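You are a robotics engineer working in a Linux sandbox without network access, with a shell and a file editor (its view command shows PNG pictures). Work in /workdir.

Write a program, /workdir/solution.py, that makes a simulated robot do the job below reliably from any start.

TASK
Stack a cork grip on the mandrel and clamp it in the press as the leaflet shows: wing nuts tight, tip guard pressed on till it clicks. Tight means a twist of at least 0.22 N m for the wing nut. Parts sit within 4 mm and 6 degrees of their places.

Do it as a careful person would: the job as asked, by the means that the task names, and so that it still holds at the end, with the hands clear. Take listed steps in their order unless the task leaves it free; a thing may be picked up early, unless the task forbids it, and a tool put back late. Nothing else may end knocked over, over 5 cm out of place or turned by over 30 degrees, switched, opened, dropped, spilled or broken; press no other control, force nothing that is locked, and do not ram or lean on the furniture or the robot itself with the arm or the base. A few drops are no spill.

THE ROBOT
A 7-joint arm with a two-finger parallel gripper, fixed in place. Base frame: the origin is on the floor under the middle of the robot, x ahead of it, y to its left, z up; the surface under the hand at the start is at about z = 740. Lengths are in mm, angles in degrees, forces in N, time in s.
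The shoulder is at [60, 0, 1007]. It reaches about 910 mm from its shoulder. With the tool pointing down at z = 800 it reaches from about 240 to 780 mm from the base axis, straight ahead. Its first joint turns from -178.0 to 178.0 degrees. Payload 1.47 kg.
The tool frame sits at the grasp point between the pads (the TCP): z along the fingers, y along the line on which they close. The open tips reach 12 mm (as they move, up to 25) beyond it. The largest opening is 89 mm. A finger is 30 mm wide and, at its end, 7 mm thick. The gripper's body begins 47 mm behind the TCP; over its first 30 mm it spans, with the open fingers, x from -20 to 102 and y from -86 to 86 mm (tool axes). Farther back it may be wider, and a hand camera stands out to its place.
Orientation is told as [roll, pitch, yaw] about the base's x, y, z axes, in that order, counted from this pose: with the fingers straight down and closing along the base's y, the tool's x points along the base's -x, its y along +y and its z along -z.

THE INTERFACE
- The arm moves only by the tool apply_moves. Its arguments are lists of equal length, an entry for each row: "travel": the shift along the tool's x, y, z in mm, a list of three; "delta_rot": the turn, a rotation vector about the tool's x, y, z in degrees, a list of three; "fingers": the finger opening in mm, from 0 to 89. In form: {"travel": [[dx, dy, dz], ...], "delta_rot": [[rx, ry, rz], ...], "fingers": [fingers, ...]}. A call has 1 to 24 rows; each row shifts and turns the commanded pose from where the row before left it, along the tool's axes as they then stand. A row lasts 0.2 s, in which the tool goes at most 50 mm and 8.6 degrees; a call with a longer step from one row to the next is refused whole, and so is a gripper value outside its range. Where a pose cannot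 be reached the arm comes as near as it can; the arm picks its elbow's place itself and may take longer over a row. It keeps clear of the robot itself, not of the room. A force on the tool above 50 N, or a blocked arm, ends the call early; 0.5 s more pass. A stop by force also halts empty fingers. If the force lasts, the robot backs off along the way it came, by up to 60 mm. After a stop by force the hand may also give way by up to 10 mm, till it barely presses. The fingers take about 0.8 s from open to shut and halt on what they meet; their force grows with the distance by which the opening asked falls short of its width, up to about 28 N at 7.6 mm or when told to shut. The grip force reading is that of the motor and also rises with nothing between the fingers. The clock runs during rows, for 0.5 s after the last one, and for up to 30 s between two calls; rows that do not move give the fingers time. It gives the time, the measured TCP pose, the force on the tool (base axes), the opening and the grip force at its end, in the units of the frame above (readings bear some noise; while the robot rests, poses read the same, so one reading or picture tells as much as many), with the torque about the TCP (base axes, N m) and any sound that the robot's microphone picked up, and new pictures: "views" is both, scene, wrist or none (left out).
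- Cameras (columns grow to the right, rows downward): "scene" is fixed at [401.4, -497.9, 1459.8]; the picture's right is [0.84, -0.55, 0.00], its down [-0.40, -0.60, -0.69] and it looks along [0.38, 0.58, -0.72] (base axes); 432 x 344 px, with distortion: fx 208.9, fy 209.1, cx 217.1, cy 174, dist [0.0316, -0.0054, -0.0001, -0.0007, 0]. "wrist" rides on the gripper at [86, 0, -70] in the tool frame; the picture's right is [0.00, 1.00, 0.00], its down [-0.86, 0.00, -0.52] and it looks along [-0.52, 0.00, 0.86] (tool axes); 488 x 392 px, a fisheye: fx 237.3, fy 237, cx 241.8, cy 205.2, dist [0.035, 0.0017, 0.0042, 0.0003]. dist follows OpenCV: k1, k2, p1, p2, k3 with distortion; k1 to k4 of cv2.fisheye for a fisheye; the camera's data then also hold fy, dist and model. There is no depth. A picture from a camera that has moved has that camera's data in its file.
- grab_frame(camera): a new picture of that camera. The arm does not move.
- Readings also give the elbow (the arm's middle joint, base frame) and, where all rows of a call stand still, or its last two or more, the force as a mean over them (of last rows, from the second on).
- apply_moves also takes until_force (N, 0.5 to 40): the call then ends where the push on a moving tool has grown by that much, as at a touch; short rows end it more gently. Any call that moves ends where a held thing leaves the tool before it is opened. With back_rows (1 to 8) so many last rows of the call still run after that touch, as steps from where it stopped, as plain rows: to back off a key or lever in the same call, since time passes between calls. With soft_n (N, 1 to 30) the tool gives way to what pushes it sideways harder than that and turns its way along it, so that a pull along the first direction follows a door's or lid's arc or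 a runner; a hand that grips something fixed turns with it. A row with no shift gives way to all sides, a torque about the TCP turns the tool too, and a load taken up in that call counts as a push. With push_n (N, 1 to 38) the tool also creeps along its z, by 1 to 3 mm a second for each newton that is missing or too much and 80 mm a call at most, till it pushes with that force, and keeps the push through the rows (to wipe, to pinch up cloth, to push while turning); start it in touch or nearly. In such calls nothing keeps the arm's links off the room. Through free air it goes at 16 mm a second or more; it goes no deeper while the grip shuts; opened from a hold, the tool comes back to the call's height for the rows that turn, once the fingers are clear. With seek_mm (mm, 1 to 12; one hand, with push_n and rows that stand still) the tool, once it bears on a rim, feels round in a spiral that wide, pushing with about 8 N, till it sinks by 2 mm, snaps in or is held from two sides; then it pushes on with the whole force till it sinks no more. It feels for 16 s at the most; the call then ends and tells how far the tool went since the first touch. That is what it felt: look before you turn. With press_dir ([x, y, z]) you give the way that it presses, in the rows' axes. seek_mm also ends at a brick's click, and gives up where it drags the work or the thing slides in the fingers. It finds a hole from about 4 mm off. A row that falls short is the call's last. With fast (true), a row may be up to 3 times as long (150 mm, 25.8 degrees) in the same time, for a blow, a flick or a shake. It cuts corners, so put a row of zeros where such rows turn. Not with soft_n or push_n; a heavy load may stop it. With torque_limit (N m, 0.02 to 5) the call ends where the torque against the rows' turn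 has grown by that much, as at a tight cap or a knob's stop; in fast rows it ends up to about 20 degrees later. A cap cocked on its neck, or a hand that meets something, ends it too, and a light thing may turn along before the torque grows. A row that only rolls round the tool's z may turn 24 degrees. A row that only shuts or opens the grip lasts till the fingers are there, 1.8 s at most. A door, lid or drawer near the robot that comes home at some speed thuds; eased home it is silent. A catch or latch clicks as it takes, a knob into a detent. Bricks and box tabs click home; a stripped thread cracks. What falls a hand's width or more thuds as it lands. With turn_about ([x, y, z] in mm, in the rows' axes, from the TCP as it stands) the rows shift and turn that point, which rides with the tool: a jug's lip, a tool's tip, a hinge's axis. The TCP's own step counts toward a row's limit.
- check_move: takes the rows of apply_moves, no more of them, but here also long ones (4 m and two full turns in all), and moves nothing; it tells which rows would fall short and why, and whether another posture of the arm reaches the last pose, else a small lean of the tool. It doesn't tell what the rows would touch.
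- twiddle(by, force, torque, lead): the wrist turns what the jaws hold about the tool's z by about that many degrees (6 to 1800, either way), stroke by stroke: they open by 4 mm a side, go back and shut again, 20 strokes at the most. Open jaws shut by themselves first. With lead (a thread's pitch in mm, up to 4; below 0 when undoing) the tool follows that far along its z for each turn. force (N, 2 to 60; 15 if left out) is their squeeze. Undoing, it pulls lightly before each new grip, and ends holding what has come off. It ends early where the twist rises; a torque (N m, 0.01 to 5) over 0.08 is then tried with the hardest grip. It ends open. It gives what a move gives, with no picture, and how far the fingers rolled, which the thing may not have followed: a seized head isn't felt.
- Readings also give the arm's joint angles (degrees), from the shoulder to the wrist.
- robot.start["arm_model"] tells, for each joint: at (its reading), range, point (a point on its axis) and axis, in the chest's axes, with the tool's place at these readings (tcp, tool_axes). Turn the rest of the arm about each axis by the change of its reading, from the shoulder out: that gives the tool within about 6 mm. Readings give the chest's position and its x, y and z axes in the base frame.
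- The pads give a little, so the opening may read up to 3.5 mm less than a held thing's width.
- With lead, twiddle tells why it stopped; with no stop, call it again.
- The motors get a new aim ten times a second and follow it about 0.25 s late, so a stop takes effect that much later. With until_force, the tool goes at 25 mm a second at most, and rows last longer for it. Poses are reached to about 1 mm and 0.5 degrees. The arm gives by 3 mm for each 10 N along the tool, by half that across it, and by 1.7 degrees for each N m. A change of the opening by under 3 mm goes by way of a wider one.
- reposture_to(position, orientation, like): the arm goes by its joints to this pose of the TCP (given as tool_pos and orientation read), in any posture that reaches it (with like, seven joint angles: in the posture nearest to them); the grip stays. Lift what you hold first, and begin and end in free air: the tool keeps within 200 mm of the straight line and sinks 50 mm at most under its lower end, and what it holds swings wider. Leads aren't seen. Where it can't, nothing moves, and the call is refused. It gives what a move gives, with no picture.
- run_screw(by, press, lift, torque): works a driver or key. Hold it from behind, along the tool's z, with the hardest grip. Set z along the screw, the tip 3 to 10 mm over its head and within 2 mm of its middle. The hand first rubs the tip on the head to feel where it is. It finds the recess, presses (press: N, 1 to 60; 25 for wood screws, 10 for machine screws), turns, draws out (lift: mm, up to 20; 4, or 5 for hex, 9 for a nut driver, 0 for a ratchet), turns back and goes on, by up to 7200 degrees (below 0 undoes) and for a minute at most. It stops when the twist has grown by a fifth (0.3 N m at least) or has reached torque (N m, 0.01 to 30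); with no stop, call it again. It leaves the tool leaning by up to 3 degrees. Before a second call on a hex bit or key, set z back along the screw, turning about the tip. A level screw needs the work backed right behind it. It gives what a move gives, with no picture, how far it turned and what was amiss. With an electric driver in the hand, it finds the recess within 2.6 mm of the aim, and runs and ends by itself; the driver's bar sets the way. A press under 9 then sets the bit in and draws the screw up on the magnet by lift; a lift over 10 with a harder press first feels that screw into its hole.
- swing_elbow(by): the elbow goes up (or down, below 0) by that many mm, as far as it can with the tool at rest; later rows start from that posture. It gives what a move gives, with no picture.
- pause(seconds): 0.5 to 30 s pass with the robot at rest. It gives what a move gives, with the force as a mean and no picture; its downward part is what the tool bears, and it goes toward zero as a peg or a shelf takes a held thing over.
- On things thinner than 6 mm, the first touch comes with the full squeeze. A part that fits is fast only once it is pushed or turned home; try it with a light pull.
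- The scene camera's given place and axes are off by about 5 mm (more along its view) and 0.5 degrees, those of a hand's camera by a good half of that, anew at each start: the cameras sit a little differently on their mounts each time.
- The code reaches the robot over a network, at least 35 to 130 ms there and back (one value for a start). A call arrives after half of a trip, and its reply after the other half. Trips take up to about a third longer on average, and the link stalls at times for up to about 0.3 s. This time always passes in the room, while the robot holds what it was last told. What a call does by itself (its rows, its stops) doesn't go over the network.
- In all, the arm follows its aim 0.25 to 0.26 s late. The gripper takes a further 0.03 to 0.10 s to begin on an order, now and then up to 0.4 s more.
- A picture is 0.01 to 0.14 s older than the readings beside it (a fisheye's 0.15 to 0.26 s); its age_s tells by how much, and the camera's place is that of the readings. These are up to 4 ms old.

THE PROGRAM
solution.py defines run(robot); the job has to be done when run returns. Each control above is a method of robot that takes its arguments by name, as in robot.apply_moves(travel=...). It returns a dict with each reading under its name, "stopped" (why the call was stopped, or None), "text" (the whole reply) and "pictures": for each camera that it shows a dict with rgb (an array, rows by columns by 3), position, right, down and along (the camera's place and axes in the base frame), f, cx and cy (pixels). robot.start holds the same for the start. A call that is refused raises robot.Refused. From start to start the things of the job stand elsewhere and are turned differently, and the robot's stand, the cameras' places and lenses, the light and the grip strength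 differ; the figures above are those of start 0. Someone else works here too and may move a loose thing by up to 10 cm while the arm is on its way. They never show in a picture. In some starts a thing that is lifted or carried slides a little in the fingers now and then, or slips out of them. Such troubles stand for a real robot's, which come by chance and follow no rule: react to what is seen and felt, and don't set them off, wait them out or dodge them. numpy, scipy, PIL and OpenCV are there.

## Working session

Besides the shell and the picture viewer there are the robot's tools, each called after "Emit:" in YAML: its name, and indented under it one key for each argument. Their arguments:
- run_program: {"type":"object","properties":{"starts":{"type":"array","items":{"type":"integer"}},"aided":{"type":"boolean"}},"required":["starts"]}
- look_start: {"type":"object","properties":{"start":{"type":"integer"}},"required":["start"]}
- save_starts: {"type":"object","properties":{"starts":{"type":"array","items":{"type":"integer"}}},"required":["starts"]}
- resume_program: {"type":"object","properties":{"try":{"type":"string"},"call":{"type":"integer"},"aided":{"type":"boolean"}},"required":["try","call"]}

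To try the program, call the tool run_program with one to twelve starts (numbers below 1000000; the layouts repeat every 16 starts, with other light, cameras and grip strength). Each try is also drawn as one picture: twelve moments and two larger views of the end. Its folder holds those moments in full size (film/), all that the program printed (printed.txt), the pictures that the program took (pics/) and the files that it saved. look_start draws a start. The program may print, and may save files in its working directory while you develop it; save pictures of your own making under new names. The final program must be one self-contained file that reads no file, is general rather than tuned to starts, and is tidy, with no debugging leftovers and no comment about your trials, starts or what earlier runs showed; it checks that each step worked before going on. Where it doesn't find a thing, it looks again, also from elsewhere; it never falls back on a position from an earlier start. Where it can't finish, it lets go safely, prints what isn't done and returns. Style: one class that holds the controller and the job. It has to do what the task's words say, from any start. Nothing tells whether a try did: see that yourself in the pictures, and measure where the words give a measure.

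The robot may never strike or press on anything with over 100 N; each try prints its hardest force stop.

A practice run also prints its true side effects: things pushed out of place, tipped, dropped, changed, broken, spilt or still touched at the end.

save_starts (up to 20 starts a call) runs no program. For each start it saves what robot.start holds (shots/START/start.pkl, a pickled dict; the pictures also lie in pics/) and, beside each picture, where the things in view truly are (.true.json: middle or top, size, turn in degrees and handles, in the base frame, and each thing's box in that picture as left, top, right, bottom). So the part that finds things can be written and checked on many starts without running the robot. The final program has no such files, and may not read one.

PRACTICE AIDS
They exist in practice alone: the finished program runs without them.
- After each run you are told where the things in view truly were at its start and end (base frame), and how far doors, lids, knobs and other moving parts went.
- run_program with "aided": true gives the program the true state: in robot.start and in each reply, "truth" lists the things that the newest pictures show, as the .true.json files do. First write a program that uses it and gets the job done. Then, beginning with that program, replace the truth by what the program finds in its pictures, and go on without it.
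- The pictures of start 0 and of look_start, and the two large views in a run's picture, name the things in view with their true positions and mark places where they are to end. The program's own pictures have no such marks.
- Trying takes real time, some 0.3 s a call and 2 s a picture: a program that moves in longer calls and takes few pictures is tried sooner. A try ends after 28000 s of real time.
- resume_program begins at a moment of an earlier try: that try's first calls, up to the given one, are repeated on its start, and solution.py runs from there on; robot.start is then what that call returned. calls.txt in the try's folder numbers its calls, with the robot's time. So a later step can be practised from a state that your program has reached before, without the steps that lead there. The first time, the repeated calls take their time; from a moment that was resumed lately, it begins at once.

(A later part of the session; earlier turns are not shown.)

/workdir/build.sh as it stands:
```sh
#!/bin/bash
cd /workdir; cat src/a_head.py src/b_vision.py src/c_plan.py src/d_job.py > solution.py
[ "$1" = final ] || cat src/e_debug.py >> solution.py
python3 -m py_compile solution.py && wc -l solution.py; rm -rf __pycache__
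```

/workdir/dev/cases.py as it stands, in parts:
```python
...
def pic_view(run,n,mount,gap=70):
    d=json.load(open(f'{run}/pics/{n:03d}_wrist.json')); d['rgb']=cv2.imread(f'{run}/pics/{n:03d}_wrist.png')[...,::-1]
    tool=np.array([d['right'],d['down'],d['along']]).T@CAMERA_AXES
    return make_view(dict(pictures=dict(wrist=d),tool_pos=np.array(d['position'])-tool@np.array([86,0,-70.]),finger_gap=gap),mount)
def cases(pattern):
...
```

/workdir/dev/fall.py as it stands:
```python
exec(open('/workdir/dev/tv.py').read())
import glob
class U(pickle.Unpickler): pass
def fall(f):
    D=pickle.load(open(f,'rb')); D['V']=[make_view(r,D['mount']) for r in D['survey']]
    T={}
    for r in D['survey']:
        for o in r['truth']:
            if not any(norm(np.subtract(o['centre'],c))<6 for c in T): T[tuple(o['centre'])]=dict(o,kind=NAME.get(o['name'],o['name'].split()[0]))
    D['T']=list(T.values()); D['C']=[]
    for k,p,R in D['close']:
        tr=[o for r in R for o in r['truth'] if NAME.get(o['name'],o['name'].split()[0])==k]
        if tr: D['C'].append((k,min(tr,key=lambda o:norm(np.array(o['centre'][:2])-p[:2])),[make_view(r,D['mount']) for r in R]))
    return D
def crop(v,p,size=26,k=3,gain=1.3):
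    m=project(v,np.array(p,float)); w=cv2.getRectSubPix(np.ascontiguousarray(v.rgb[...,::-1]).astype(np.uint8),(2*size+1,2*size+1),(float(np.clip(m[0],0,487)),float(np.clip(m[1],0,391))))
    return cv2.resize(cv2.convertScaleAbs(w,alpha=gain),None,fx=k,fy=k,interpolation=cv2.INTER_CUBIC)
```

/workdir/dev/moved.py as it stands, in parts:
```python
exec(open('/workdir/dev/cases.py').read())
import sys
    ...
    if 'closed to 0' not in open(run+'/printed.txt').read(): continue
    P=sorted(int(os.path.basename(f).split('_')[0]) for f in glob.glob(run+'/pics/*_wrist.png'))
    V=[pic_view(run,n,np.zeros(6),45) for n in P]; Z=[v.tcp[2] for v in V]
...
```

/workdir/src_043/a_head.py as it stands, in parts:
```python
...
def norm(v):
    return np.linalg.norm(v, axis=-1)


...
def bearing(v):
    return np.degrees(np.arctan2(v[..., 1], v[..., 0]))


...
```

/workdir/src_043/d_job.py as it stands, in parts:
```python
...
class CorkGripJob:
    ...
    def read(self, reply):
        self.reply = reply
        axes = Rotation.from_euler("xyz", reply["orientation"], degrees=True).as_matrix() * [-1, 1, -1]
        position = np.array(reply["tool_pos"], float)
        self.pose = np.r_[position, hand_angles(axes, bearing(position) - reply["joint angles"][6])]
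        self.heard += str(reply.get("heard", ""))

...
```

View /tmp/a.png

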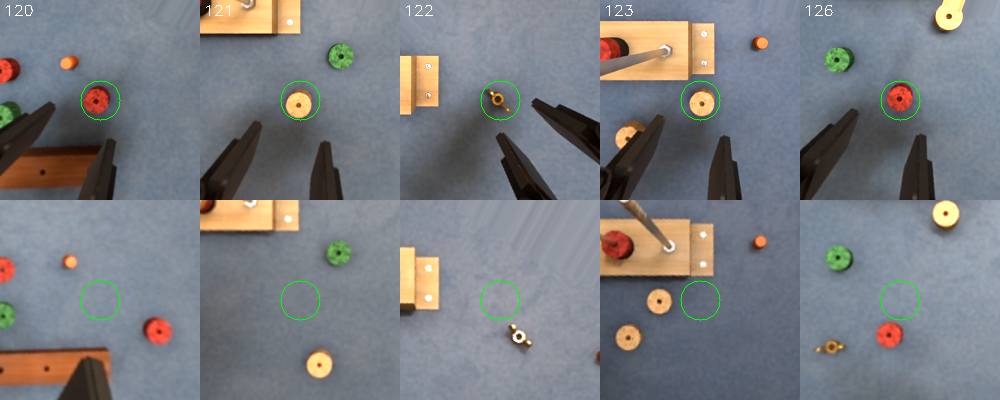

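Emit:
run_program:
  starts: [128,129,130,131,212,357,486,599,712,841,970,1099]

```text
start 128: the program ran to its end; ended at 688 s after 412 calls; force stops 0; side effects: none; picture: runs/044_start128/film.png
truly, at the start (base frame, mm): steel mandrel middle [731.0, 198.0, 851.0], turned 90.0 degrees; black cork ring middle [664.0, 267.0, 746.0], turned -89.0 degrees; red cork ring middle [643.0, -374.0, 746.0], turned -79.0 degrees; plain cork ring middle [766.0, 159.0, 746.0], turned 92.0 degrees; plain cork ring middle [497.0, 28.0, 746.0], turned -106.0 degrees; long cork ring middle [689.0, 83.0, 753.0], turned 4.0 degrees; green cork ring middle [721.0, -28.0, 746.0], turned 134.0 degrees; long cork ring middle [444.0, -3.0, 753.0], turned -173.0 degrees; plain cork ring middle [606.0, 233.0, 746.0], turned -105.0 degrees; red cork ring middle [418.0, -94.0, 746.0], turned -139.0 degrees; black cork ring middle [676.0, 349.0, 746.0], turned 50.0 degrees; press bar middle [521.0, -184.0, 747.0], turned 12.0 degrees; wing nut middle [508.0, 160.0, 750.0], turned 52.0 degrees; tip guard middle [306.0, -232.0, 749.0], turned 137.0 degrees
truly, at the end (base frame, mm): red cork ring middle [600.0, 30.0, 898.0], turned -41.0 degrees; plain cork ring middle [600.0, 30.0, 885.0], turned 101.0 degrees; plain cork ring middle [600.0, 30.0, 809.0], turned -173.0 degrees; long cork ring middle [600.0, 30.0, 866.0], turned -8.0 degrees; green cork ring middle [600.0, 30.0, 847.0], turned 112.0 degrees; long cork ring middle [600.0, 30.0, 828.0], turned -164.0 degrees; plain cork ring middle [600.0, 30.0, 797.0], turned -134.0 degrees; red cork ring middle [600.0, 30.0, 784.0], turned -133.0 degrees; black cork ring middle [600.0, 30.0, 771.0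], turned 11.0 degrees; press bar middle [600.0, 29.0, 924.0], turned 90.0 degrees; wing nut middle [600.0, 90.0, 942.0], turned 70.0 degrees; wing nut middle [600.0, -30.0, 941.0], turned 123.0 degrees; tip guard middle [600.0, 30.0, 952.0], turned 165.0 degrees
Done: the grip is stacked and clamped, and the tip guard is on.

start 129: the program ran to its end; ended at 661 s after 397 calls; force stops 0; side effects: none; picture: runs/044_start129/film.png
truly, at the start (base frame, mm): steel mandrel middle [731.0, 148.0, 851.0], turned 90.0 degrees; black cork ring middle [673.0, 46.0, 746.0], turned -20.0 degrees; red cork ring middle [771.0, -81.0, 746.0], turned 28.0 degrees; plain cork ring middle [437.0, 50.0, 746.0], turned -160.0 degrees; plain cork ring middle [502.0, -278.0, 746.0], turned -83.0 degrees; long cork ring middle [868.0, 154.0, 753.0], turned 62.0 degrees; green cork ring middle [819.0, -23.0, 746.0], turned -91.0 degrees; long cork ring middle [785.0, 76.0, 753.0], turned 74.0 degrees; plain cork ring middle [585.0, 145.0, 746.0], turned 39.0 degrees; red cork ring middle [709.0, -41.0, 746.0], turned 157.0 degrees; black cork ring middle [723.0, 275.0, 746.0], turned -174.0 degrees; press bar middle [703.0, -263.0, 747.0], turned 88.0 degrees; wing nut middle [490.0, 220.0, 750.0], turned -59.0 degrees; wing nut middle [444.0, -299.0, 750.0], turned 2.0 degrees; tip guard middle [493.0, -75.0, 749.0], turned -137.0 degrees
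truly, at the end (base frame, mm): long cork ring middle [600.0, -20.0, 866.0], turned 32.0 degrees; green cork ring middle [600.0, -20.0, 847.0], turned -88.0 degrees; long cork ring middle [600.0, -20.0, 828.0], turned 89.0 degrees; press bar middle [600.0, -20.0, 924.0], turned 89.0 degrees; wing nut middle [600.0, -80.0, 941.0], turned 155.0 degrees; wing nut middle [600.0, 40.0, 942.0], turned 3.0 degrees; tip guard middle [601.0, -20.0, 952.0], turned -88.0 degrees
Done: the grip is stacked and clamped, and the tip guard is on.

start 130: the program ran to its end; ended at 658 s after 385 calls; force stops 0; side effects: none; picture: runs/044_start130/film.png
truly, at the start (base frame, mm): steel mandrel middle [731.0, 198.0, 851.0], turned 90.0 degrees; black cork ring middle [747.0, 101.0, 746.0], turned 75.0 degrees; red cork ring middle [376.0, -105.0, 746.0], turned -171.0 degrees; plain cork ring middle [525.0, 330.0, 746.0], turned 45.0 degrees; plain cork ring middle [512.0, 42.0, 746.0], turned -4.0 degrees; long cork ring middle [679.0, 277.0, 753.0], turned 138.0 degrees; green cork ring middle [585.0, -264.0, 746.0], turned 114.0 degrees; long cork ring middle [628.0, 471.0, 753.0], turned 173.0 degrees; plain cork ring middle [505.0, 267.0, 746.0], turned 72.0 degrees; red cork ring middle [392.0, -389.0, 746.0], turned -162.0 degrees; black cork ring middle [804.0, 4.0, 746.0], turned 63.0 degrees; press bar middle [714.0, -277.0, 747.0], turned 100.0 degrees; wing nut middle [619.0, 377.0, 750.0], turned -55.0 degrees; wing nut middle [643.0, -109.0, 750.0], turned 37.0 degrees; tip guard middle [466.0, -3.0, 749.0], turned -47.0 degrees
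truly, at the end (base frame, mm): long cork ring middle [600.0, 30.0, 828.0], turned 114.0 degrees; long cork ring middle [600.0, 30.0, 866.0], turned 129.0 degrees; press bar middle [600.0, 29.0, 925.0], turned 90.0 degrees; wing nut middle [600.0, 90.0, 943.0], turned 135.0 degrees; wing nut middle [600.0, -30.0, 941.0], turned 145.0 degrees; tip guard middle [600.0, 30.0, 952.0], turned -7.0 degrees
Done: the grip is stacked and clamped, and the tip guard is on.

start 131: the program ran to its end; ended at 692 s after 398 calls; force stops 0; side effects: none; picture: runs/044_start131/film.png
truly, at the start (base frame, mm): steel mandrel middle [781.0, 148.0, 851.0], turned 90.0 degrees; black cork ring middle [845.0, 254.0, 746.0], turned 0.0 degrees; red cork ring middle [517.0, -131.0, 746.0], turned 170.0 degrees; plain cork ring middle [448.0, -57.0, 746.0], turned -133.0 degrees; plain cork ring middle [702.0, -201.0, 746.0], turned 58.0 degrees; long cork ring middle [681.0, 158.0, 753.0], turned 120.0 degrees; green cork ring middle [761.0, -62.0, 746.0], turned 94.0 degrees; long cork ring middle [525.0, 82.0, 753.0], turned 136.0 degrees; plain cork ring middle [580.0, 304.0, 746.0], turned -163.0 degrees; red cork ring middle [629.0, -284.0, 746.0], turned 15.0 degrees; black cork ring middle [868.0, 144.0, 746.0], turned -104.0 degrees; press bar middle [683.0, -405.0, 747.0], turned 87.0 degrees; wing nut middle [559.0, -13.0, 750.0], turned 158.0 degrees; wing nut middle [485.0, -302.0, 750.0], turned -104.0 degrees; tip guard middle [628.0, -330.0, 749.0], turned 11.0 degrees
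truly, at the end (base frame, mm): black cork ring middle [650.0, -20.0, 771.0], turned 5.0 degrees; red cork ring middle [650.0, -20.0, 784.0], turned -165.0 degrees; plain cork ring middle [650.0, -20.0, 797.0], turned -140.0 degrees; plain cork ring middle [650.0, -20.0, 885.0], turned 76.0 degrees; long cork ring middle [650.0, -20.0, 866.0], turned 104.0 degrees; green cork ring middle [650.0, -20.0, 847.0], turned 110.0 degrees; long cork ring middle [650.0, -20.0, 828.0], turned 131.0 degrees; plain cork ring middle [650.0, -20.0, 809.0], turned 149.0 degrees; red cork ring middle [650.0, -20.0, 898.0], turned 59.0 degrees; press bar middle [650.0, -21.0, 924.0], turned 90.0 degrees; wing nut middle [650.0, -80.0, 941.0], turned -177.0 degrees; wing nut middle [650.0, 40.0, 942.0], turned 94.0 degrees; tip guard middle [651.0, -21.0, 952.0], turned 40.0 degrees
Done: the grip is stacked and clamped, and the tip guard is on.

start 212: the program ran to its end; ended at 670 s after 372 calls; force stops 0; side effects: none; picture: runs/044_start212/film.png
truly, at the start (base frame, mm): steel mandrel middle [731.0, 198.0, 851.0], turned 90.0 degrees; black cork ring middle [737.0, 54.0, 746.0], turned 54.0 degrees; red cork ring middle [609.0, 200.0, 746.0], turned 84.0 degrees; plain cork ring middle [705.0, 390.0, 746.0], turned 18.0 degrees; plain cork ring middle [501.0, -72.0, 746.0], turned 166.0 degrees; long cork ring middle [558.0, 409.0, 753.0], turned -69.0 degrees; green cork ring middle [540.0, 213.0, 746.0], turned 66.0 degrees; long cork ring middle [829.0, 320.0, 753.0], turned 61.0 degrees; plain cork ring middle [695.0, 298.0, 746.0], turned -13.0 degrees; red cork ring middle [585.0, -374.0, 746.0], turned 138.0 degrees; black cork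 ring middle [709.0, -29.0, 746.0], turned -108.0 degrees; press bar middle [692.0, -193.0, 747.0], turned 100.0 degrees; wing nut middle [494.0, 20.0, 750.0], turned -98.0 degrees; wing nut middle [529.0, -128.0, 750.0], turned 69.0 degrees; tip guard middle [620.0, -147.0, 749.0], turned 85.0 degrees
truly, at the end (base frame, mm): plain cork ring middle [600.0, 30.0, 885.0], turned -20.0 degrees; long cork ring middle [600.0, 30.0, 828.0], turned -102.0 degrees; green cork ring middle [600.0, 30.0, 847.0], turned 50.0 degrees; long cork ring middle [600.0, 30.0, 866.0], turned 50.0 degrees; press bar middle [601.0, 30.0, 924.0], turned 90.0 degrees; wing nut middle [600.0, 90.0, 942.0], turned -129.0 degrees; wing nut middle [600.0, -30.0, 941.0], turned -46.0 degrees; tip guard middle [600.0, 30.0, 952.0], turned 99.0 degrees
Done: the grip is stacked and clamped, and the tip guard is on.

start 357: the program ran to its end; ended at 669 s after 395 calls; force stops 0; side effects: none; picture: runs/044_start357/film.png
truly, at the start (base frame, mm): steel mandrel middle [731.0, 98.0, 851.0], turned 90.0 degrees; black cork ring middle [494.0, 293.0, 746.0], turned 136.0 degrees; red cork ring middle [589.0, -390.0, 746.0], turned -65.0 degrees; plain cork ring middle [711.0, 209.0, 746.0], turned 126.0 degrees; plain cork ring middle [674.0, -176.0, 746.0], turned -110.0 degrees; long cork ring middle [638.0, 165.0, 753.0], turned 15.0 degrees; green cork ring middle [799.0, -84.0, 746.0], turned 0.0 degrees; long cork ring middle [735.0, -34.0, 753.0], turned -71.0 degrees; plain cork ring middle [499.0, 83.0, 746.0], turned -154.0 degrees; red cork ring middle [536.0, -294.0, 746.0], turned -171.0 degrees; black cork ring middle [788.0, 151.0,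 746.0], turned -66.0 degrees; press bar middle [405.0, -162.0, 747.0], turned 133.0 degrees; wing nut middle [492.0, 17.0, 750.0], turned 110.0 degrees; wing nut middle [712.0, -117.0, 750.0], turned -58.0 degrees; tip guard middle [663.0, -114.0, 749.0], turned 137.0 degrees
truly, at the end (base frame, mm): black cork ring middle [600.0, -70.0, 771.0], turned 102.0 degrees; plain cork ring middle [600.0, -70.0, 797.0], turned 85.0 degrees; plain cork ring middle [600.0, -70.0, 885.0], turned -100.0 degrees; long cork ring middle [600.0, -70.0, 828.0], turned 2.0 degrees; green cork ring middle [600.0, -70.0, 847.0], turned 50.0 degrees; long cork ring middle [600.0, -70.0, 866.0], turned -70.0 degrees; plain cork ring middle [600.0, -70.0, 809.0], turned -165.0 degrees; red cork ring middle [600.0, -70.0, 784.0], turned -129.0 degrees; press bar middle [601.0, -70.0, 924.0], turned 90.0 degrees; wing nut middle [600.0, -130.0, 942.0], turned -4.0 degrees; wing nut middle [600.0, -10.0, 942.0], turned 49.0 degrees; tip guard middle [601.0, -70.0, 952.0], turned 145.0 degrees
Done: the grip is stacked and clamped, and the tip guard is on.

start 486: the program ran to its end; ended at 656 s after 385 calls; force stops 0; side effects: none; picture: runs/044_start486/film.png
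truly, at the start (base frame, mm): steel mandrel middle [731.0, 198.0, 851.0], turned 90.0 degrees; black cork ring middle [779.0, 76.0, 746.0], turned 164.0 degrees; red cork ring middle [418.0, 28.0, 746.0], turned -140.0 degrees; plain cork ring middle [529.0, -41.0, 746.0], turned 139.0 degrees; plain cork ring middle [482.0, 19.0, 746.0], turned 24.0 degrees; long cork ring middle [328.0, 239.0, 753.0], turned 63.0 degrees; green cork ring middle [635.0, -399.0, 746.0], turned 61.0 degrees; long cork ring middle [680.0, 351.0, 753.0], turned -70.0 degrees; plain cork ring middle [418.0, 159.0, 746.0], turned 41.0 degrees; red cork ring middle [703.0, -166.0, 746.0], turned -170.0 degrees; black cork ring middle [718.0, 106.0, 746.0], turned -94.0 degrees; press bar middle [433.0, -272.0, 747.0], turned 110.0 degrees; wing nut middle [564.0, 365.0, 750.0], turned 174.0 degrees; wing nut middle [688.0, -8.0, 750.0], turned 20.0 degrees; tip guard middle [534.0, -316.0, 749.0], turned -23.0 degrees
truly, at the end (base frame, mm): plain cork ring middle [600.0, 30.0, 809.0], turned -180.0 degrees; long cork ring middle [600.0, 30.0, 828.0], turned 26.0 degrees; green cork ring middle [600.0, 30.0, 847.0], turned 97.0 degrees; long cork ring middle [600.0, 30.0, 866.0], turned -114.0 degrees; press bar middle [600.0, 29.0, 924.0], turned 90.0 degrees; wing nut middle [600.0, 90.0, 942.0], turned -127.0 degrees; wing nut middle [600.0, -30.0, 941.0], turned 146.0 degrees; tip guard middle [600.0, 30.0, 952.0], turned 9.0 degrees
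Done: the grip is stacked and clamped, and the tip guard is on.

start 599: the program ran to its end; ended at 694 s after 404 calls; force stops 0; side effects: none; picture: runs/044_start599/film.png
truly, at the start (base frame, mm): steel mandrel middle [731.0, 248.0, 851.0], turned 90.0 degrees; black cork ring middle [510.0, 84.0, 746.0], turned 156.0 degrees; red cork ring middle [511.0, 158.0, 746.0], turned 82.0 degrees; plain cork ring middle [569.0, 374.0, 746.0], turned -27.0 degrees; plain cork ring middle [522.0, 12.0, 746.0], turned 166.0 degrees; long cork ring middle [661.0, 252.0, 753.0], turned -159.0 degrees; green cork ring middle [791.0, 162.0, 746.0], turned 94.0 degrees; long cork ring middle [529.0, 218.0, 753.0], turned -38.0 degrees; plain cork ring middle [694.0, 152.0, 746.0], turned 44.0 degrees; red cork ring middle [462.0, -30.0, 746.0], turned -103.0 degrees; black cork ring middle [723.0, -29.0, 746.0], turned 62.0 degrees; press bar middle [520.0, -181.0, 747.0], turned 89.0 degrees; wing nut middle [603.0, 287.0, 750.0], turned -139.0 degrees; wing nut middle [605.0, -70.0, 750.0], turned 157.0 degrees; tip guard middle [456.0, 127.0, 749.0], turned 141.0 degrees
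truly, at the end (base frame, mm): red cork ring middle [600.0, 80.0, 784.0], turned 71.0 degrees; plain cork ring middle [600.0, 80.0, 797.0], turned -61.0 degrees; long cork ring middle [600.0, 80.0, 866.0], turned 160.0 degrees; green cork ring middle [600.0, 80.0, 847.0], turned 74.0 degrees; long cork ring middle [600.0, 80.0, 828.0], turned -58.0 degrees; plain cork ring middle [600.0, 80.0, 809.0], turned 32.0 degrees; black cork ring middle [600.0, 80.0, 771.0], turned 71.0 degrees; press bar middle [601.0, 79.0, 924.0], turned 90.0 degrees; wing nut middle [600.0, 140.0, 942.0], turned -100.0 degrees; wing nut middle [600.0, 20.0, 941.0], turned -24.0 degrees; tip guard middle [601.0, 79.0, 952.0], turned 126.0 degrees
long: the fingers closed to 0 mm at the long part
Done: the grip is stacked and clamped, and the tip guard is on.

start 712: the program ran to its end; ended at 672 s after 393 calls; force stops 0; side effects: none; picture: runs/044_start712/film.png
truly, at the start (base frame, mm): steel mandrel middle [731.0, 198.0, 851.0], turned 90.0 degrees; black cork ring middle [562.0, 269.0, 746.0], turned 78.0 degrees; red cork ring middle [615.0, -367.0, 746.0], turned -162.0 degrees; plain cork ring middle [628.0, 293.0, 746.0], turned -74.0 degrees; plain cork ring middle [528.0, 59.0, 746.0], turned 166.0 degrees; long cork ring middle [512.0, -42.0, 753.0], turned -8.0 degrees; green cork ring middle [594.0, -245.0, 746.0], turned -55.0 degrees; long cork ring middle [650.0, 180.0, 753.0], turned 2.0 degrees; plain cork ring middle [764.0, 309.0, 746.0], turned -79.0 degrees; red cork ring middle [654.0, -243.0, 746.0], turned 149.0 degrees; black cork ring middle [540.0, 176.0, 746.0], turned -147.0 degrees; press bar middle [527.0, -301.0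, 747.0], turned 92.0 degrees; wing nut middle [861.0, 36.0, 750.0], turned -154.0 degrees; wing nut middle [445.0, -195.0, 750.0], turned -142.0 degrees; tip guard middle [665.0, -331.0, 749.0], turned 94.0 degrees
truly, at the end (base frame, mm): plain cork ring middle [600.0, 30.0, 797.0], turned -116.0 degrees; plain cork ring middle [600.0, 30.0, 885.0], turned 12.0 degrees; long cork ring middle [600.0, 30.0, 866.0], turned 5.0 degrees; green cork ring middle [600.0, 30.0, 847.0], turned -35.0 degrees; long cork ring middle [600.0, 30.0, 828.0], turned -29.0 degrees; plain cork ring middle [600.0, 30.0, 809.0], turned -119.0 degrees; red cork ring middle [600.0, 30.0, 898.0], turned 158.0 degrees; press bar middle [600.0, 30.0, 924.0], turned 89.0 degrees; wing nut middle [600.0, 90.0, 942.0], turned -102.0 degrees; wing nut middle [600.0, -30.0, 941.0], turned -19.0 degrees; tip guard middle [600.0, 30.0, 952.0], turned 120.0 degrees
Done: the grip is stacked and clamped, and the tip guard is on.

start 841: the program ran to its end; ended at 816 s after 491 calls; force stops 0; side effects: none; picture: runs/044_start841/film.png
truly, at the start (base frame, mm): steel mandrel middle [731.0, 148.0, 851.0], turned 90.0 degrees; black cork ring middle [474.0, 299.0, 746.0], turned 47.0 degrees; red cork ring middle [736.0, -362.0, 746.0], turned 13.0 degrees; plain cork ring middle [474.0, -134.0, 746.0], turned 176.0 degrees; plain cork ring middle [418.0, 90.0, 746.0], turned 92.0 degrees; long cork ring middle [491.0, 195.0, 753.0], turned -9.0 degrees; green cork ring middle [536.0, -188.0, 746.0], turned -138.0 degrees; long cork ring middle [749.0, 40.0, 753.0], turned -118.0 degrees; plain cork ring middle [540.0, 383.0, 746.0], turned 88.0 degrees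; red cork ring middle [652.0, -362.0, 746.0], turned 119.0 degrees; black cork ring middle [806.0, -23.0, 746.0], turned 1.0 degrees; press bar middle [718.0, -139.0, 747.0], turned 66.0 degrees; wing nut middle [570.0, 171.0, 750.0], turned -53.0 degrees; wing nut middle [434.0, -444.0, 750.0], turned 137.0 degrees
truly, at the end (base frame, mm): long cork ring middle [600.0, -20.0, 828.0], turned -30.0 degrees; green cork ring middle [600.0, -20.0, 847.0], turned -120.0 degrees; long cork ring middle [600.0, -20.0, 866.0], turned -123.0 degrees; press bar middle [600.0, -21.0, 924.0], turned -90.0 degrees; wing nut middle [600.0, -80.0, 942.0], turned 5.0 degrees; wing nut middle [600.0, 40.0, 942.0], turned -101.0 degrees; tip guard middle [600.0, -20.0, 952.0], turned -41.0 degrees
bar: the bar does not go over the posts
Done: the grip is stacked and clamped, and the tip guard is on.

start 970: the program ran to its end; ended at 720 s after 405 calls; force stops 0; side effects: none; picture: runs/044_start970/film.png
truly, at the start (base frame, mm): steel mandrel middle [731.0, 48.0, 851.0], turned 90.0 degrees; black cork ring middle [806.0, -77.0, 746.0], turned -10.0 degrees; red cork ring middle [663.0, -153.0, 746.0], turned 91.0 degrees; plain cork ring middle [754.0, -202.0, 746.0], turned 75.0 degrees; long cork ring middle [745.0, -32.0, 753.0], turned 55.0 degrees; green cork ring middle [400.0, -40.0, 746.0], turned 164.0 degrees; long cork ring middle [515.0, 16.0, 753.0], turned 2.0 degrees; plain cork ring middle [505.0, 116.0, 746.0], turned 156.0 degrees; red cork ring middle [471.0, -407.0, 746.0], turned 71.0 degrees; black cork ring middle [483.0, -86.0, 746.0], turned 140.0 degrees; press bar middle [431.0, -235.0, 747.0], turned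 -7.0 degrees; wing nut middle [591.0, 210.0, 750.0], turned -35.0 degrees; wing nut middle [578.0, -314.0, 750.0], turned 44.0 degrees; tip guard middle [504.0, -455.0, 749.0], turned -49.0 degrees
truly, at the end (base frame, mm): red cork ring middle [601.0, -120.0, 898.0], turned 99.0 degrees; plain cork ring middle [601.0, -120.0, 885.0], turned 38.0 degrees; plain cork ring middle [600.0, -120.0, 809.0], turned 87.0 degrees; long cork ring middle [601.0, -120.0, 866.0], turned 55.0 degrees; green cork ring middle [601.0, -120.0, 847.0], turned 154.0 degrees; long cork ring middle [600.0, -120.0, 828.0], turned 1.0 degrees; plain cork ring middle [600.0, -120.0, 797.0], turned 127.0 degrees; red cork ring middle [600.0, -120.0, 784.0], turned 97.0 degrees; black cork ring middle [600.0, -120.0, 771.0], turned 152.0 degrees; press bar middle [600.0, -120.0, 924.0], turned -90.0 degrees; wing nut middle [600.0, -60.0, 942.0], turned 51.0 degrees; wing nut middle [600.0, -180.0, 941.0], turned 144.0 degrees; tip guard middle [601.0, -120.0, 952.0], turned -8.0 degrees
plain: the fingers closed to 0 mm at the plain part
Done: the grip is stacked and clamped, and the tip guard is on.

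start 1099: the program ran to its end; ended at 673 s after 375 calls; force stops 0; side effects: none; picture: runs/044_start1099/film.png
truly, at the start (base frame, mm): steel mandrel middle [731.0, 98.0, 851.0], turned 90.0 degrees; black cork ring middle [404.0, 17.0, 746.0], turned -104.0 degrees; red cork ring middle [725.0, -216.0, 746.0], turned 133.0 degrees; plain cork ring middle [530.0, -169.0, 746.0], turned 124.0 degrees; plain cork ring middle [484.0, -74.0, 746.0], turned 61.0 degrees; long cork ring middle [586.0, 246.0, 753.0], turned -139.0 degrees; green cork ring middle [498.0, 32.0, 746.0], turned 11.0 degrees; long cork ring middle [635.0, 131.0, 753.0], turned 112.0 degrees; plain cork ring middle [751.0, 299.0, 746.0], turned 80.0 degrees; red cork ring middle [518.0, -490.0, 746.0], turned -31.0 degrees; black cork ring middle [798.0, 180.0, 746.0], turned 13.0 degrees; press bar middle [644.0, -406.0, 747.0], turned 86.0 degrees; wing nut middle [726.0, -59.0, 750.0], turned -128.0 degrees; wing nut middle [461.0, -392.0, 750.0], turned -81.0 degrees; tip guard middle [609.0, -245.0, 749.0], turned 99.0 degrees
truly, at the end (base frame, mm): black cork ring middle [600.0, -70.0, 771.0], turned -101.0 degrees; plain cork ring middle [600.0, -70.0, 797.0], turned 130.0 degrees; plain cork ring middle [600.0, -70.0, 809.0], turned 65.0 degrees; long cork ring middle [600.0, -70.0, 828.0], turned 179.0 degrees; green cork ring middle [600.0, -70.0, 847.0], turned 14.0 degrees; long cork ring middle [600.0, -70.0, 866.0], turned 112.0 degrees; red cork ring middle [600.0, -70.0, 784.0], turned 26.0 degrees; press bar middle [600.0, -71.0, 925.0], turned 90.0 degrees; wing nut middle [600.0, -130.0, 942.0], turned -19.0 degrees; wing nut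 middle [600.0, -10.0, 943.0], turned 133.0 degrees; tip guard middle [600.0, -70.0, 952.0], turned 121.0 degrees
Done: the grip is stacked and clamped, and the tip guard is on.
```

```bash
cd /workdir && python3 dev/final_check.py 044 && cp /tmp/a.png /tmp/b.png && python3 dev/moved.py 044; cat > dev/t8.py <<'P'
exec(open('/workdir/dev/cases.py').read())
run='/workdir/runs/044_start841'
P=sorted(int(os.path.basename(f).split('_')[0]) for f in glob.glob(run+'/pics/*_wrist.png'))
T=[]
for n in P:
    v=pic_view(run,n,np.zeros(6),40); h=bearing(-v.tool[:,0])
    if abs(abs(h)-90)<3 and v.tcp[2]>980 and norm(v.tcp[:2]-[600,-20])<50:
        print(n,v.tcp.round(1),round(h,1)); im=cv2.imread(f'{run}/pics/{n:03d}_wrist.png')[60:340,100:390].copy(); cv2.putText(im,str(n),(3,15),0,0.5,(255,255,255),1); T.append(im)
cv2.imwrite('/tmp/c.png',np.hstack(T[:5]))
b=cv2.imread('/tmp/b.png'); c=cv2.imread('/tmp/c.png'); c=cv2.resize(c,None,fx=b.shape[1]/c.shape[1],fy=b.shape[1]/c.shape[1]); cv2.imwrite('/tmp/a.png',np.vstack([b,c[:,:b.shape[1]]]))
P
python3 dev/t8.py
```

```text
start599 aimed [662. 252.] found about [577. 240.] moved 85.0
start970 aimed [505. 118.] found about [586. 157.] moved 90.0
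224 [ 599.4  -41.4 1016.7] -90.1
252 [ 600.3  -40.2 1017.6] -89.1
280 [ 597.8  -39.9 1017.3] -91.0
331 [ 599.7   -1.6 1018.3] 89.7
340 [ 601.8   -0.8 1022.8] 89.7
```

View /tmp/a.png

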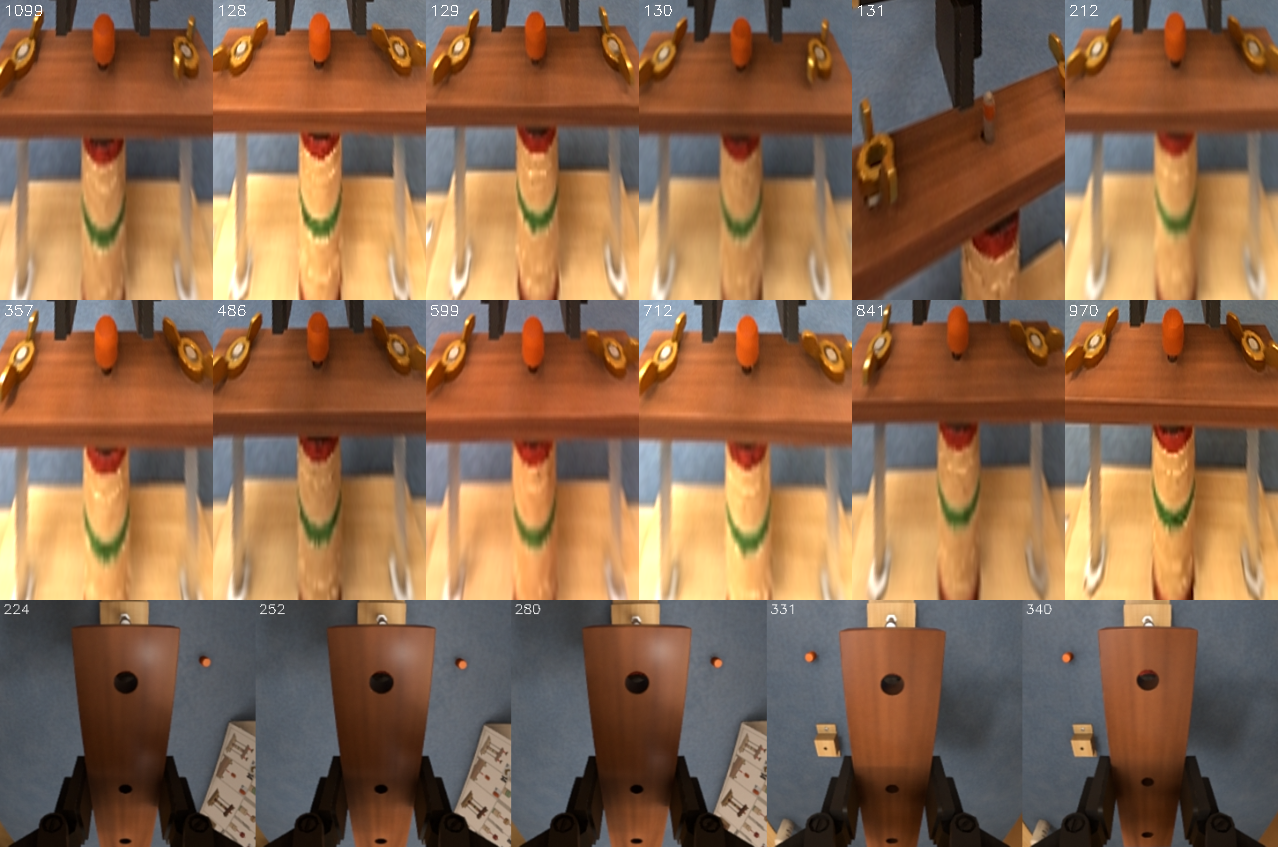

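```bash
cd /workdir && ./build.sh
```

```text
1526 solution.py
```

Emit:
run_program:
  starts: [841,130,1099]
  aided: true

```text
start 841: the program ran to its end; ended at 741 s after 425 calls; force stops 0; side effects: none; picture: runs/045_start841/film.png
truly, at the start (base frame, mm): steel mandrel middle [731.0, 148.0, 851.0], turned 90.0 degrees; black cork ring middle [474.0, 299.0, 746.0], turned 47.0 degrees; red cork ring middle [736.0, -362.0, 746.0], turned 13.0 degrees; plain cork ring middle [474.0, -134.0, 746.0], turned 176.0 degrees; plain cork ring middle [418.0, 90.0, 746.0], turned 92.0 degrees; long cork ring middle [491.0, 195.0, 753.0], turned -9.0 degrees; green cork ring middle [536.0, -188.0, 746.0], turned -138.0 degrees; long cork ring middle [749.0, 40.0, 753.0], turned -118.0 degrees; plain cork ring middle [540.0, 383.0, 746.0], turned 88.0 degrees; red cork ring middle [652.0, -362.0, 746.0], turned 119.0 degrees; black cork ring middle [806.0, -23.0, 746.0], turned 1.0 degrees; press bar middle [718.0, -139.0, 747.0], turned 66.0 degrees; wing nut middle [570.0, 171.0, 750.0], turned -53.0 degrees; wing nut middle [434.0, -444.0, 750.0], turned 137.0 degrees
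truly, at the end (base frame, mm): black cork ring middle [600.0, -20.0, 771.0], turned 12.0 degrees; red cork ring middle [601.0, -20.0, 898.0], turned 48.0 degrees; plain cork ring middle [600.0, -20.0, 809.0], turned -145.0 degrees; plain cork ring middle [600.0, -20.0, 797.0], turned 78.0 degrees; long cork ring middle [600.0, -20.0, 828.0], turned -31.0 degrees; green cork ring middle [600.0, -20.0, 847.0], turned -118.0 degrees; long cork ring middle [601.0, -20.0, 866.0], turned -122.0 degrees; plain cork ring middle [601.0, -20.0, 885.0], turned 46.0 degrees; red cork ring middle [600.0, -20.0, 784.0], turned 144.0 degrees; press bar middle [600.0, -20.0, 925.0], turned 89.0 degrees; wing nut middle [600.0, -80.0, 941.0], turned -28.0 degrees; wing nut middle [600.0, 40.0, 943.0], turned -43.0 degrees; cork grip leaflet middle [909.0, -355.0, 873.0], turned -90.0 degrees
nut: the fingers closed to 0 mm at the nut part
Done: the grip is stacked and clamped, and the tip guard is on.
probe 932.66 [0.22, 0.36, 0.39, 0.44]
probe 931.46 [0.81, 0.82, 0.88, 0.87]
real 918

start 130: the program ran to its end; ended at 781 s after 451 calls; force stops 0; side effects: none; picture: runs/045_start130/film.png
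truly, at the start (base frame, mm): steel mandrel middle [731.0, 198.0, 851.0], turned 90.0 degrees; black cork ring middle [747.0, 101.0, 746.0], turned 75.0 degrees; red cork ring middle [376.0, -105.0, 746.0], turned -171.0 degrees; plain cork ring middle [525.0, 330.0, 746.0], turned 45.0 degrees; plain cork ring middle [512.0, 42.0, 746.0], turned -4.0 degrees; long cork ring middle [679.0, 277.0, 753.0], turned 138.0 degrees; green cork ring middle [585.0, -264.0, 746.0], turned 114.0 degrees; long cork ring middle [628.0, 471.0, 753.0], turned 173.0 degrees; plain cork ring middle [505.0, 267.0, 746.0], turned 72.0 degrees; red cork ring middle [392.0, -389.0, 746.0], turned -162.0 degrees; black cork ring middle [804.0, 4.0, 746.0], turned 63.0 degrees; press bar middle [714.0, -277.0, 747.0], turned 100.0 degrees; wing nut middle [619.0, 377.0, 750.0], turned -55.0 degrees; wing nut middle [643.0, -109.0, 750.0], turned 37.0 degrees; tip guard middle [466.0, -3.0, 749.0], turned -47.0 degrees
truly, at the end (base frame, mm): black cork ring middle [600.0, 30.0, 771.0], turned 84.0 degrees; red cork ring middle [600.0, 30.0, 784.0], turned -165.0 degrees; plain cork ring middle [600.0, 30.0, 797.0], turned 29.0 degrees; plain cork ring middle [600.0, 30.0, 885.0], turned 8.0 degrees; long cork ring middle [600.0, 30.0, 828.0], turned 108.0 degrees; green cork ring middle [600.0, 30.0, 847.0], turned 122.0 degrees; long cork ring middle [600.0, 30.0, 866.0], turned 131.0 degrees; plain cork ring middle [600.0, 30.0, 809.0], turned 46.0 degrees; red cork ring middle [600.0, 30.0, 898.0], turned -116.0 degrees; press bar middle [600.0, 29.0, 925.0], turned 90.0 degrees; wing nut middle [600.0, 90.0, 942.0], turned 88.0 degrees; wing nut middle [600.0, -30.0, 942.0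], turned 168.0 degrees; tip guard middle [600.0, 30.0, 952.0], turned -7.0 degrees; cork grip leaflet middle [891.0, -290.0, 873.0], turned -93.0 degrees
plain: the fingers closed to 0 mm at the plain part
Done: the grip is stacked and clamped, and the tip guard is on.
probe 932.56 [0.3, 0.44, 0.51, 0.48]
probe 931.46 [0.82, 0.83, 0.86, 0.9]
real 1009

start 1099: the program ran to its end; ended at 691 s after 391 calls; force stops 0; side effects: none; picture: runs/045_start1099/film.png
truly, at the start (base frame, mm): steel mandrel middle [731.0, 98.0, 851.0], turned 90.0 degrees; black cork ring middle [404.0, 17.0, 746.0], turned -104.0 degrees; red cork ring middle [725.0, -216.0, 746.0], turned 133.0 degrees; plain cork ring middle [530.0, -169.0, 746.0], turned 124.0 degrees; plain cork ring middle [484.0, -74.0, 746.0], turned 61.0 degrees; long cork ring middle [586.0, 246.0, 753.0], turned -139.0 degrees; green cork ring middle [498.0, 32.0, 746.0], turned 11.0 degrees; long cork ring middle [635.0, 131.0, 753.0], turned 112.0 degrees; plain cork ring middle [751.0, 299.0, 746.0], turned 80.0 degrees; red cork ring middle [518.0, -490.0, 746.0], turned -31.0 degrees; black cork ring middle [798.0, 180.0, 746.0], turned 13.0 degrees; press bar middle [644.0, -406.0, 747.0], turned 86.0 degrees; wing nut middle [726.0, -59.0, 750.0], turned -128.0 degrees; wing nut middle [461.0, -392.0, 750.0], turned -81.0 degrees; tip guard middle [609.0, -245.0, 749.0], turned 99.0 degrees
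truly, at the end (base frame, mm): black cork ring middle [600.0, -70.0, 771.0], turned -102.0 degrees; red cork ring middle [601.0, -70.0, 898.0], turned -164.0 degrees; plain cork ring middle [600.0, -70.0, 797.0], turned 133.0 degrees; plain cork ring middle [600.0, -70.0, 809.0], turned 67.0 degrees; long cork ring middle [600.0, -70.0, 866.0], turned -174.0 degrees; green cork ring middle [600.0, -70.0, 847.0], turned 14.0 degrees; long cork ring middle [600.0, -70.0, 828.0], turned 119.0 degrees; plain cork ring middle [600.0, -70.0, 885.0], turned 57.0 degrees; red cork ring middle [600.0, -70.0, 784.0], turned 26.0 degrees; press bar middle [600.0, -71.0, 924.0], turned 90.0 degrees; wing nut middle [600.0, -130.0, 942.0], turned 8.0 degrees; wing nut middle [600.0, -10.0, 942.0], turned 57.0 degrees; tip guard middle [600.0, -70.0, 952.0], turned 121.0 degrees; cork grip leaflet middle [875.0, -308.0, 873.0], turned -91.0 degrees
Done: the grip is stacked and clamped, and the tip guard is on.
probe 932.41 [0.28, 0.42, 0.43, 0.49]
probe 931.58 [0.81, 0.88, 0.92, 0.91]
real 901
```

```bash
cd /workdir && ./build.sh final && cmp solution.py solution_ok_043.py && cmp solution.py runs/044_start841/solution.py && echo identical; grep -n -i "truth\|debug\|pickle\|open(\|earlier\|todo" solution.py; grep -n "^ *#" solution.py | grep -v -- "-----"; grep -c "^class " solution.py; cat runs/04[34]_*/printed.txt | sort | uniq -c; grep -l "left the fingers" runs/04[34]_*/printed.txt
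```

```text
1449 solution.py
identical
16:# The parts, and the order of the rings on the leaflet from the bottom up.
33:# Each round part as a cylinder (radius, length, radius of a bore right through), and the ways it can lie (lean, roll).
38:# Log colours against the mat: lightness, red over green, green over blue.
41:# What a blob of each kind may really be, and how much a good fit of that shape counts.
44:# The robot.
54:# The overhead map of the bench.
59:# The part of the bench that the hand works on, and the wall at the bench's left end (y counted from the press).
269:# An outline is an array of edge points, each followed by the edge's direction there.
492:    # The leaflet leans back from its front edge; the other things are smaller.
792:    # ---- moving
878:    # ---- finding things
978:    # ---- handling parts
1063:            # The fingers centre a ring, so if it shows to one side, it is the camera that sits off.
1152:    # ---- the steps
1239:                # The bar hides the tip, but by now the rings hold the mandrel upright.
1252:        # The hand can follow the ring only until its body nears the mandrel's tip; from there the ring slides.
1386:    # ---- the whole job
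1
     24 Done: the grip is stacked and clamped, and the tip guard is on.
      1 bar: the bar does not go over the posts
      1 bar: the bar left the fingers
      1 long: the fingers closed to 0 mm at the long part
      1 nut: the fingers closed to 0 mm at the nut part
      3 plain: the fingers closed to 0 mm at the plain part
      2 red: the fingers closed to 0 mm at the red part
runs/043_start125/printed.txt
```

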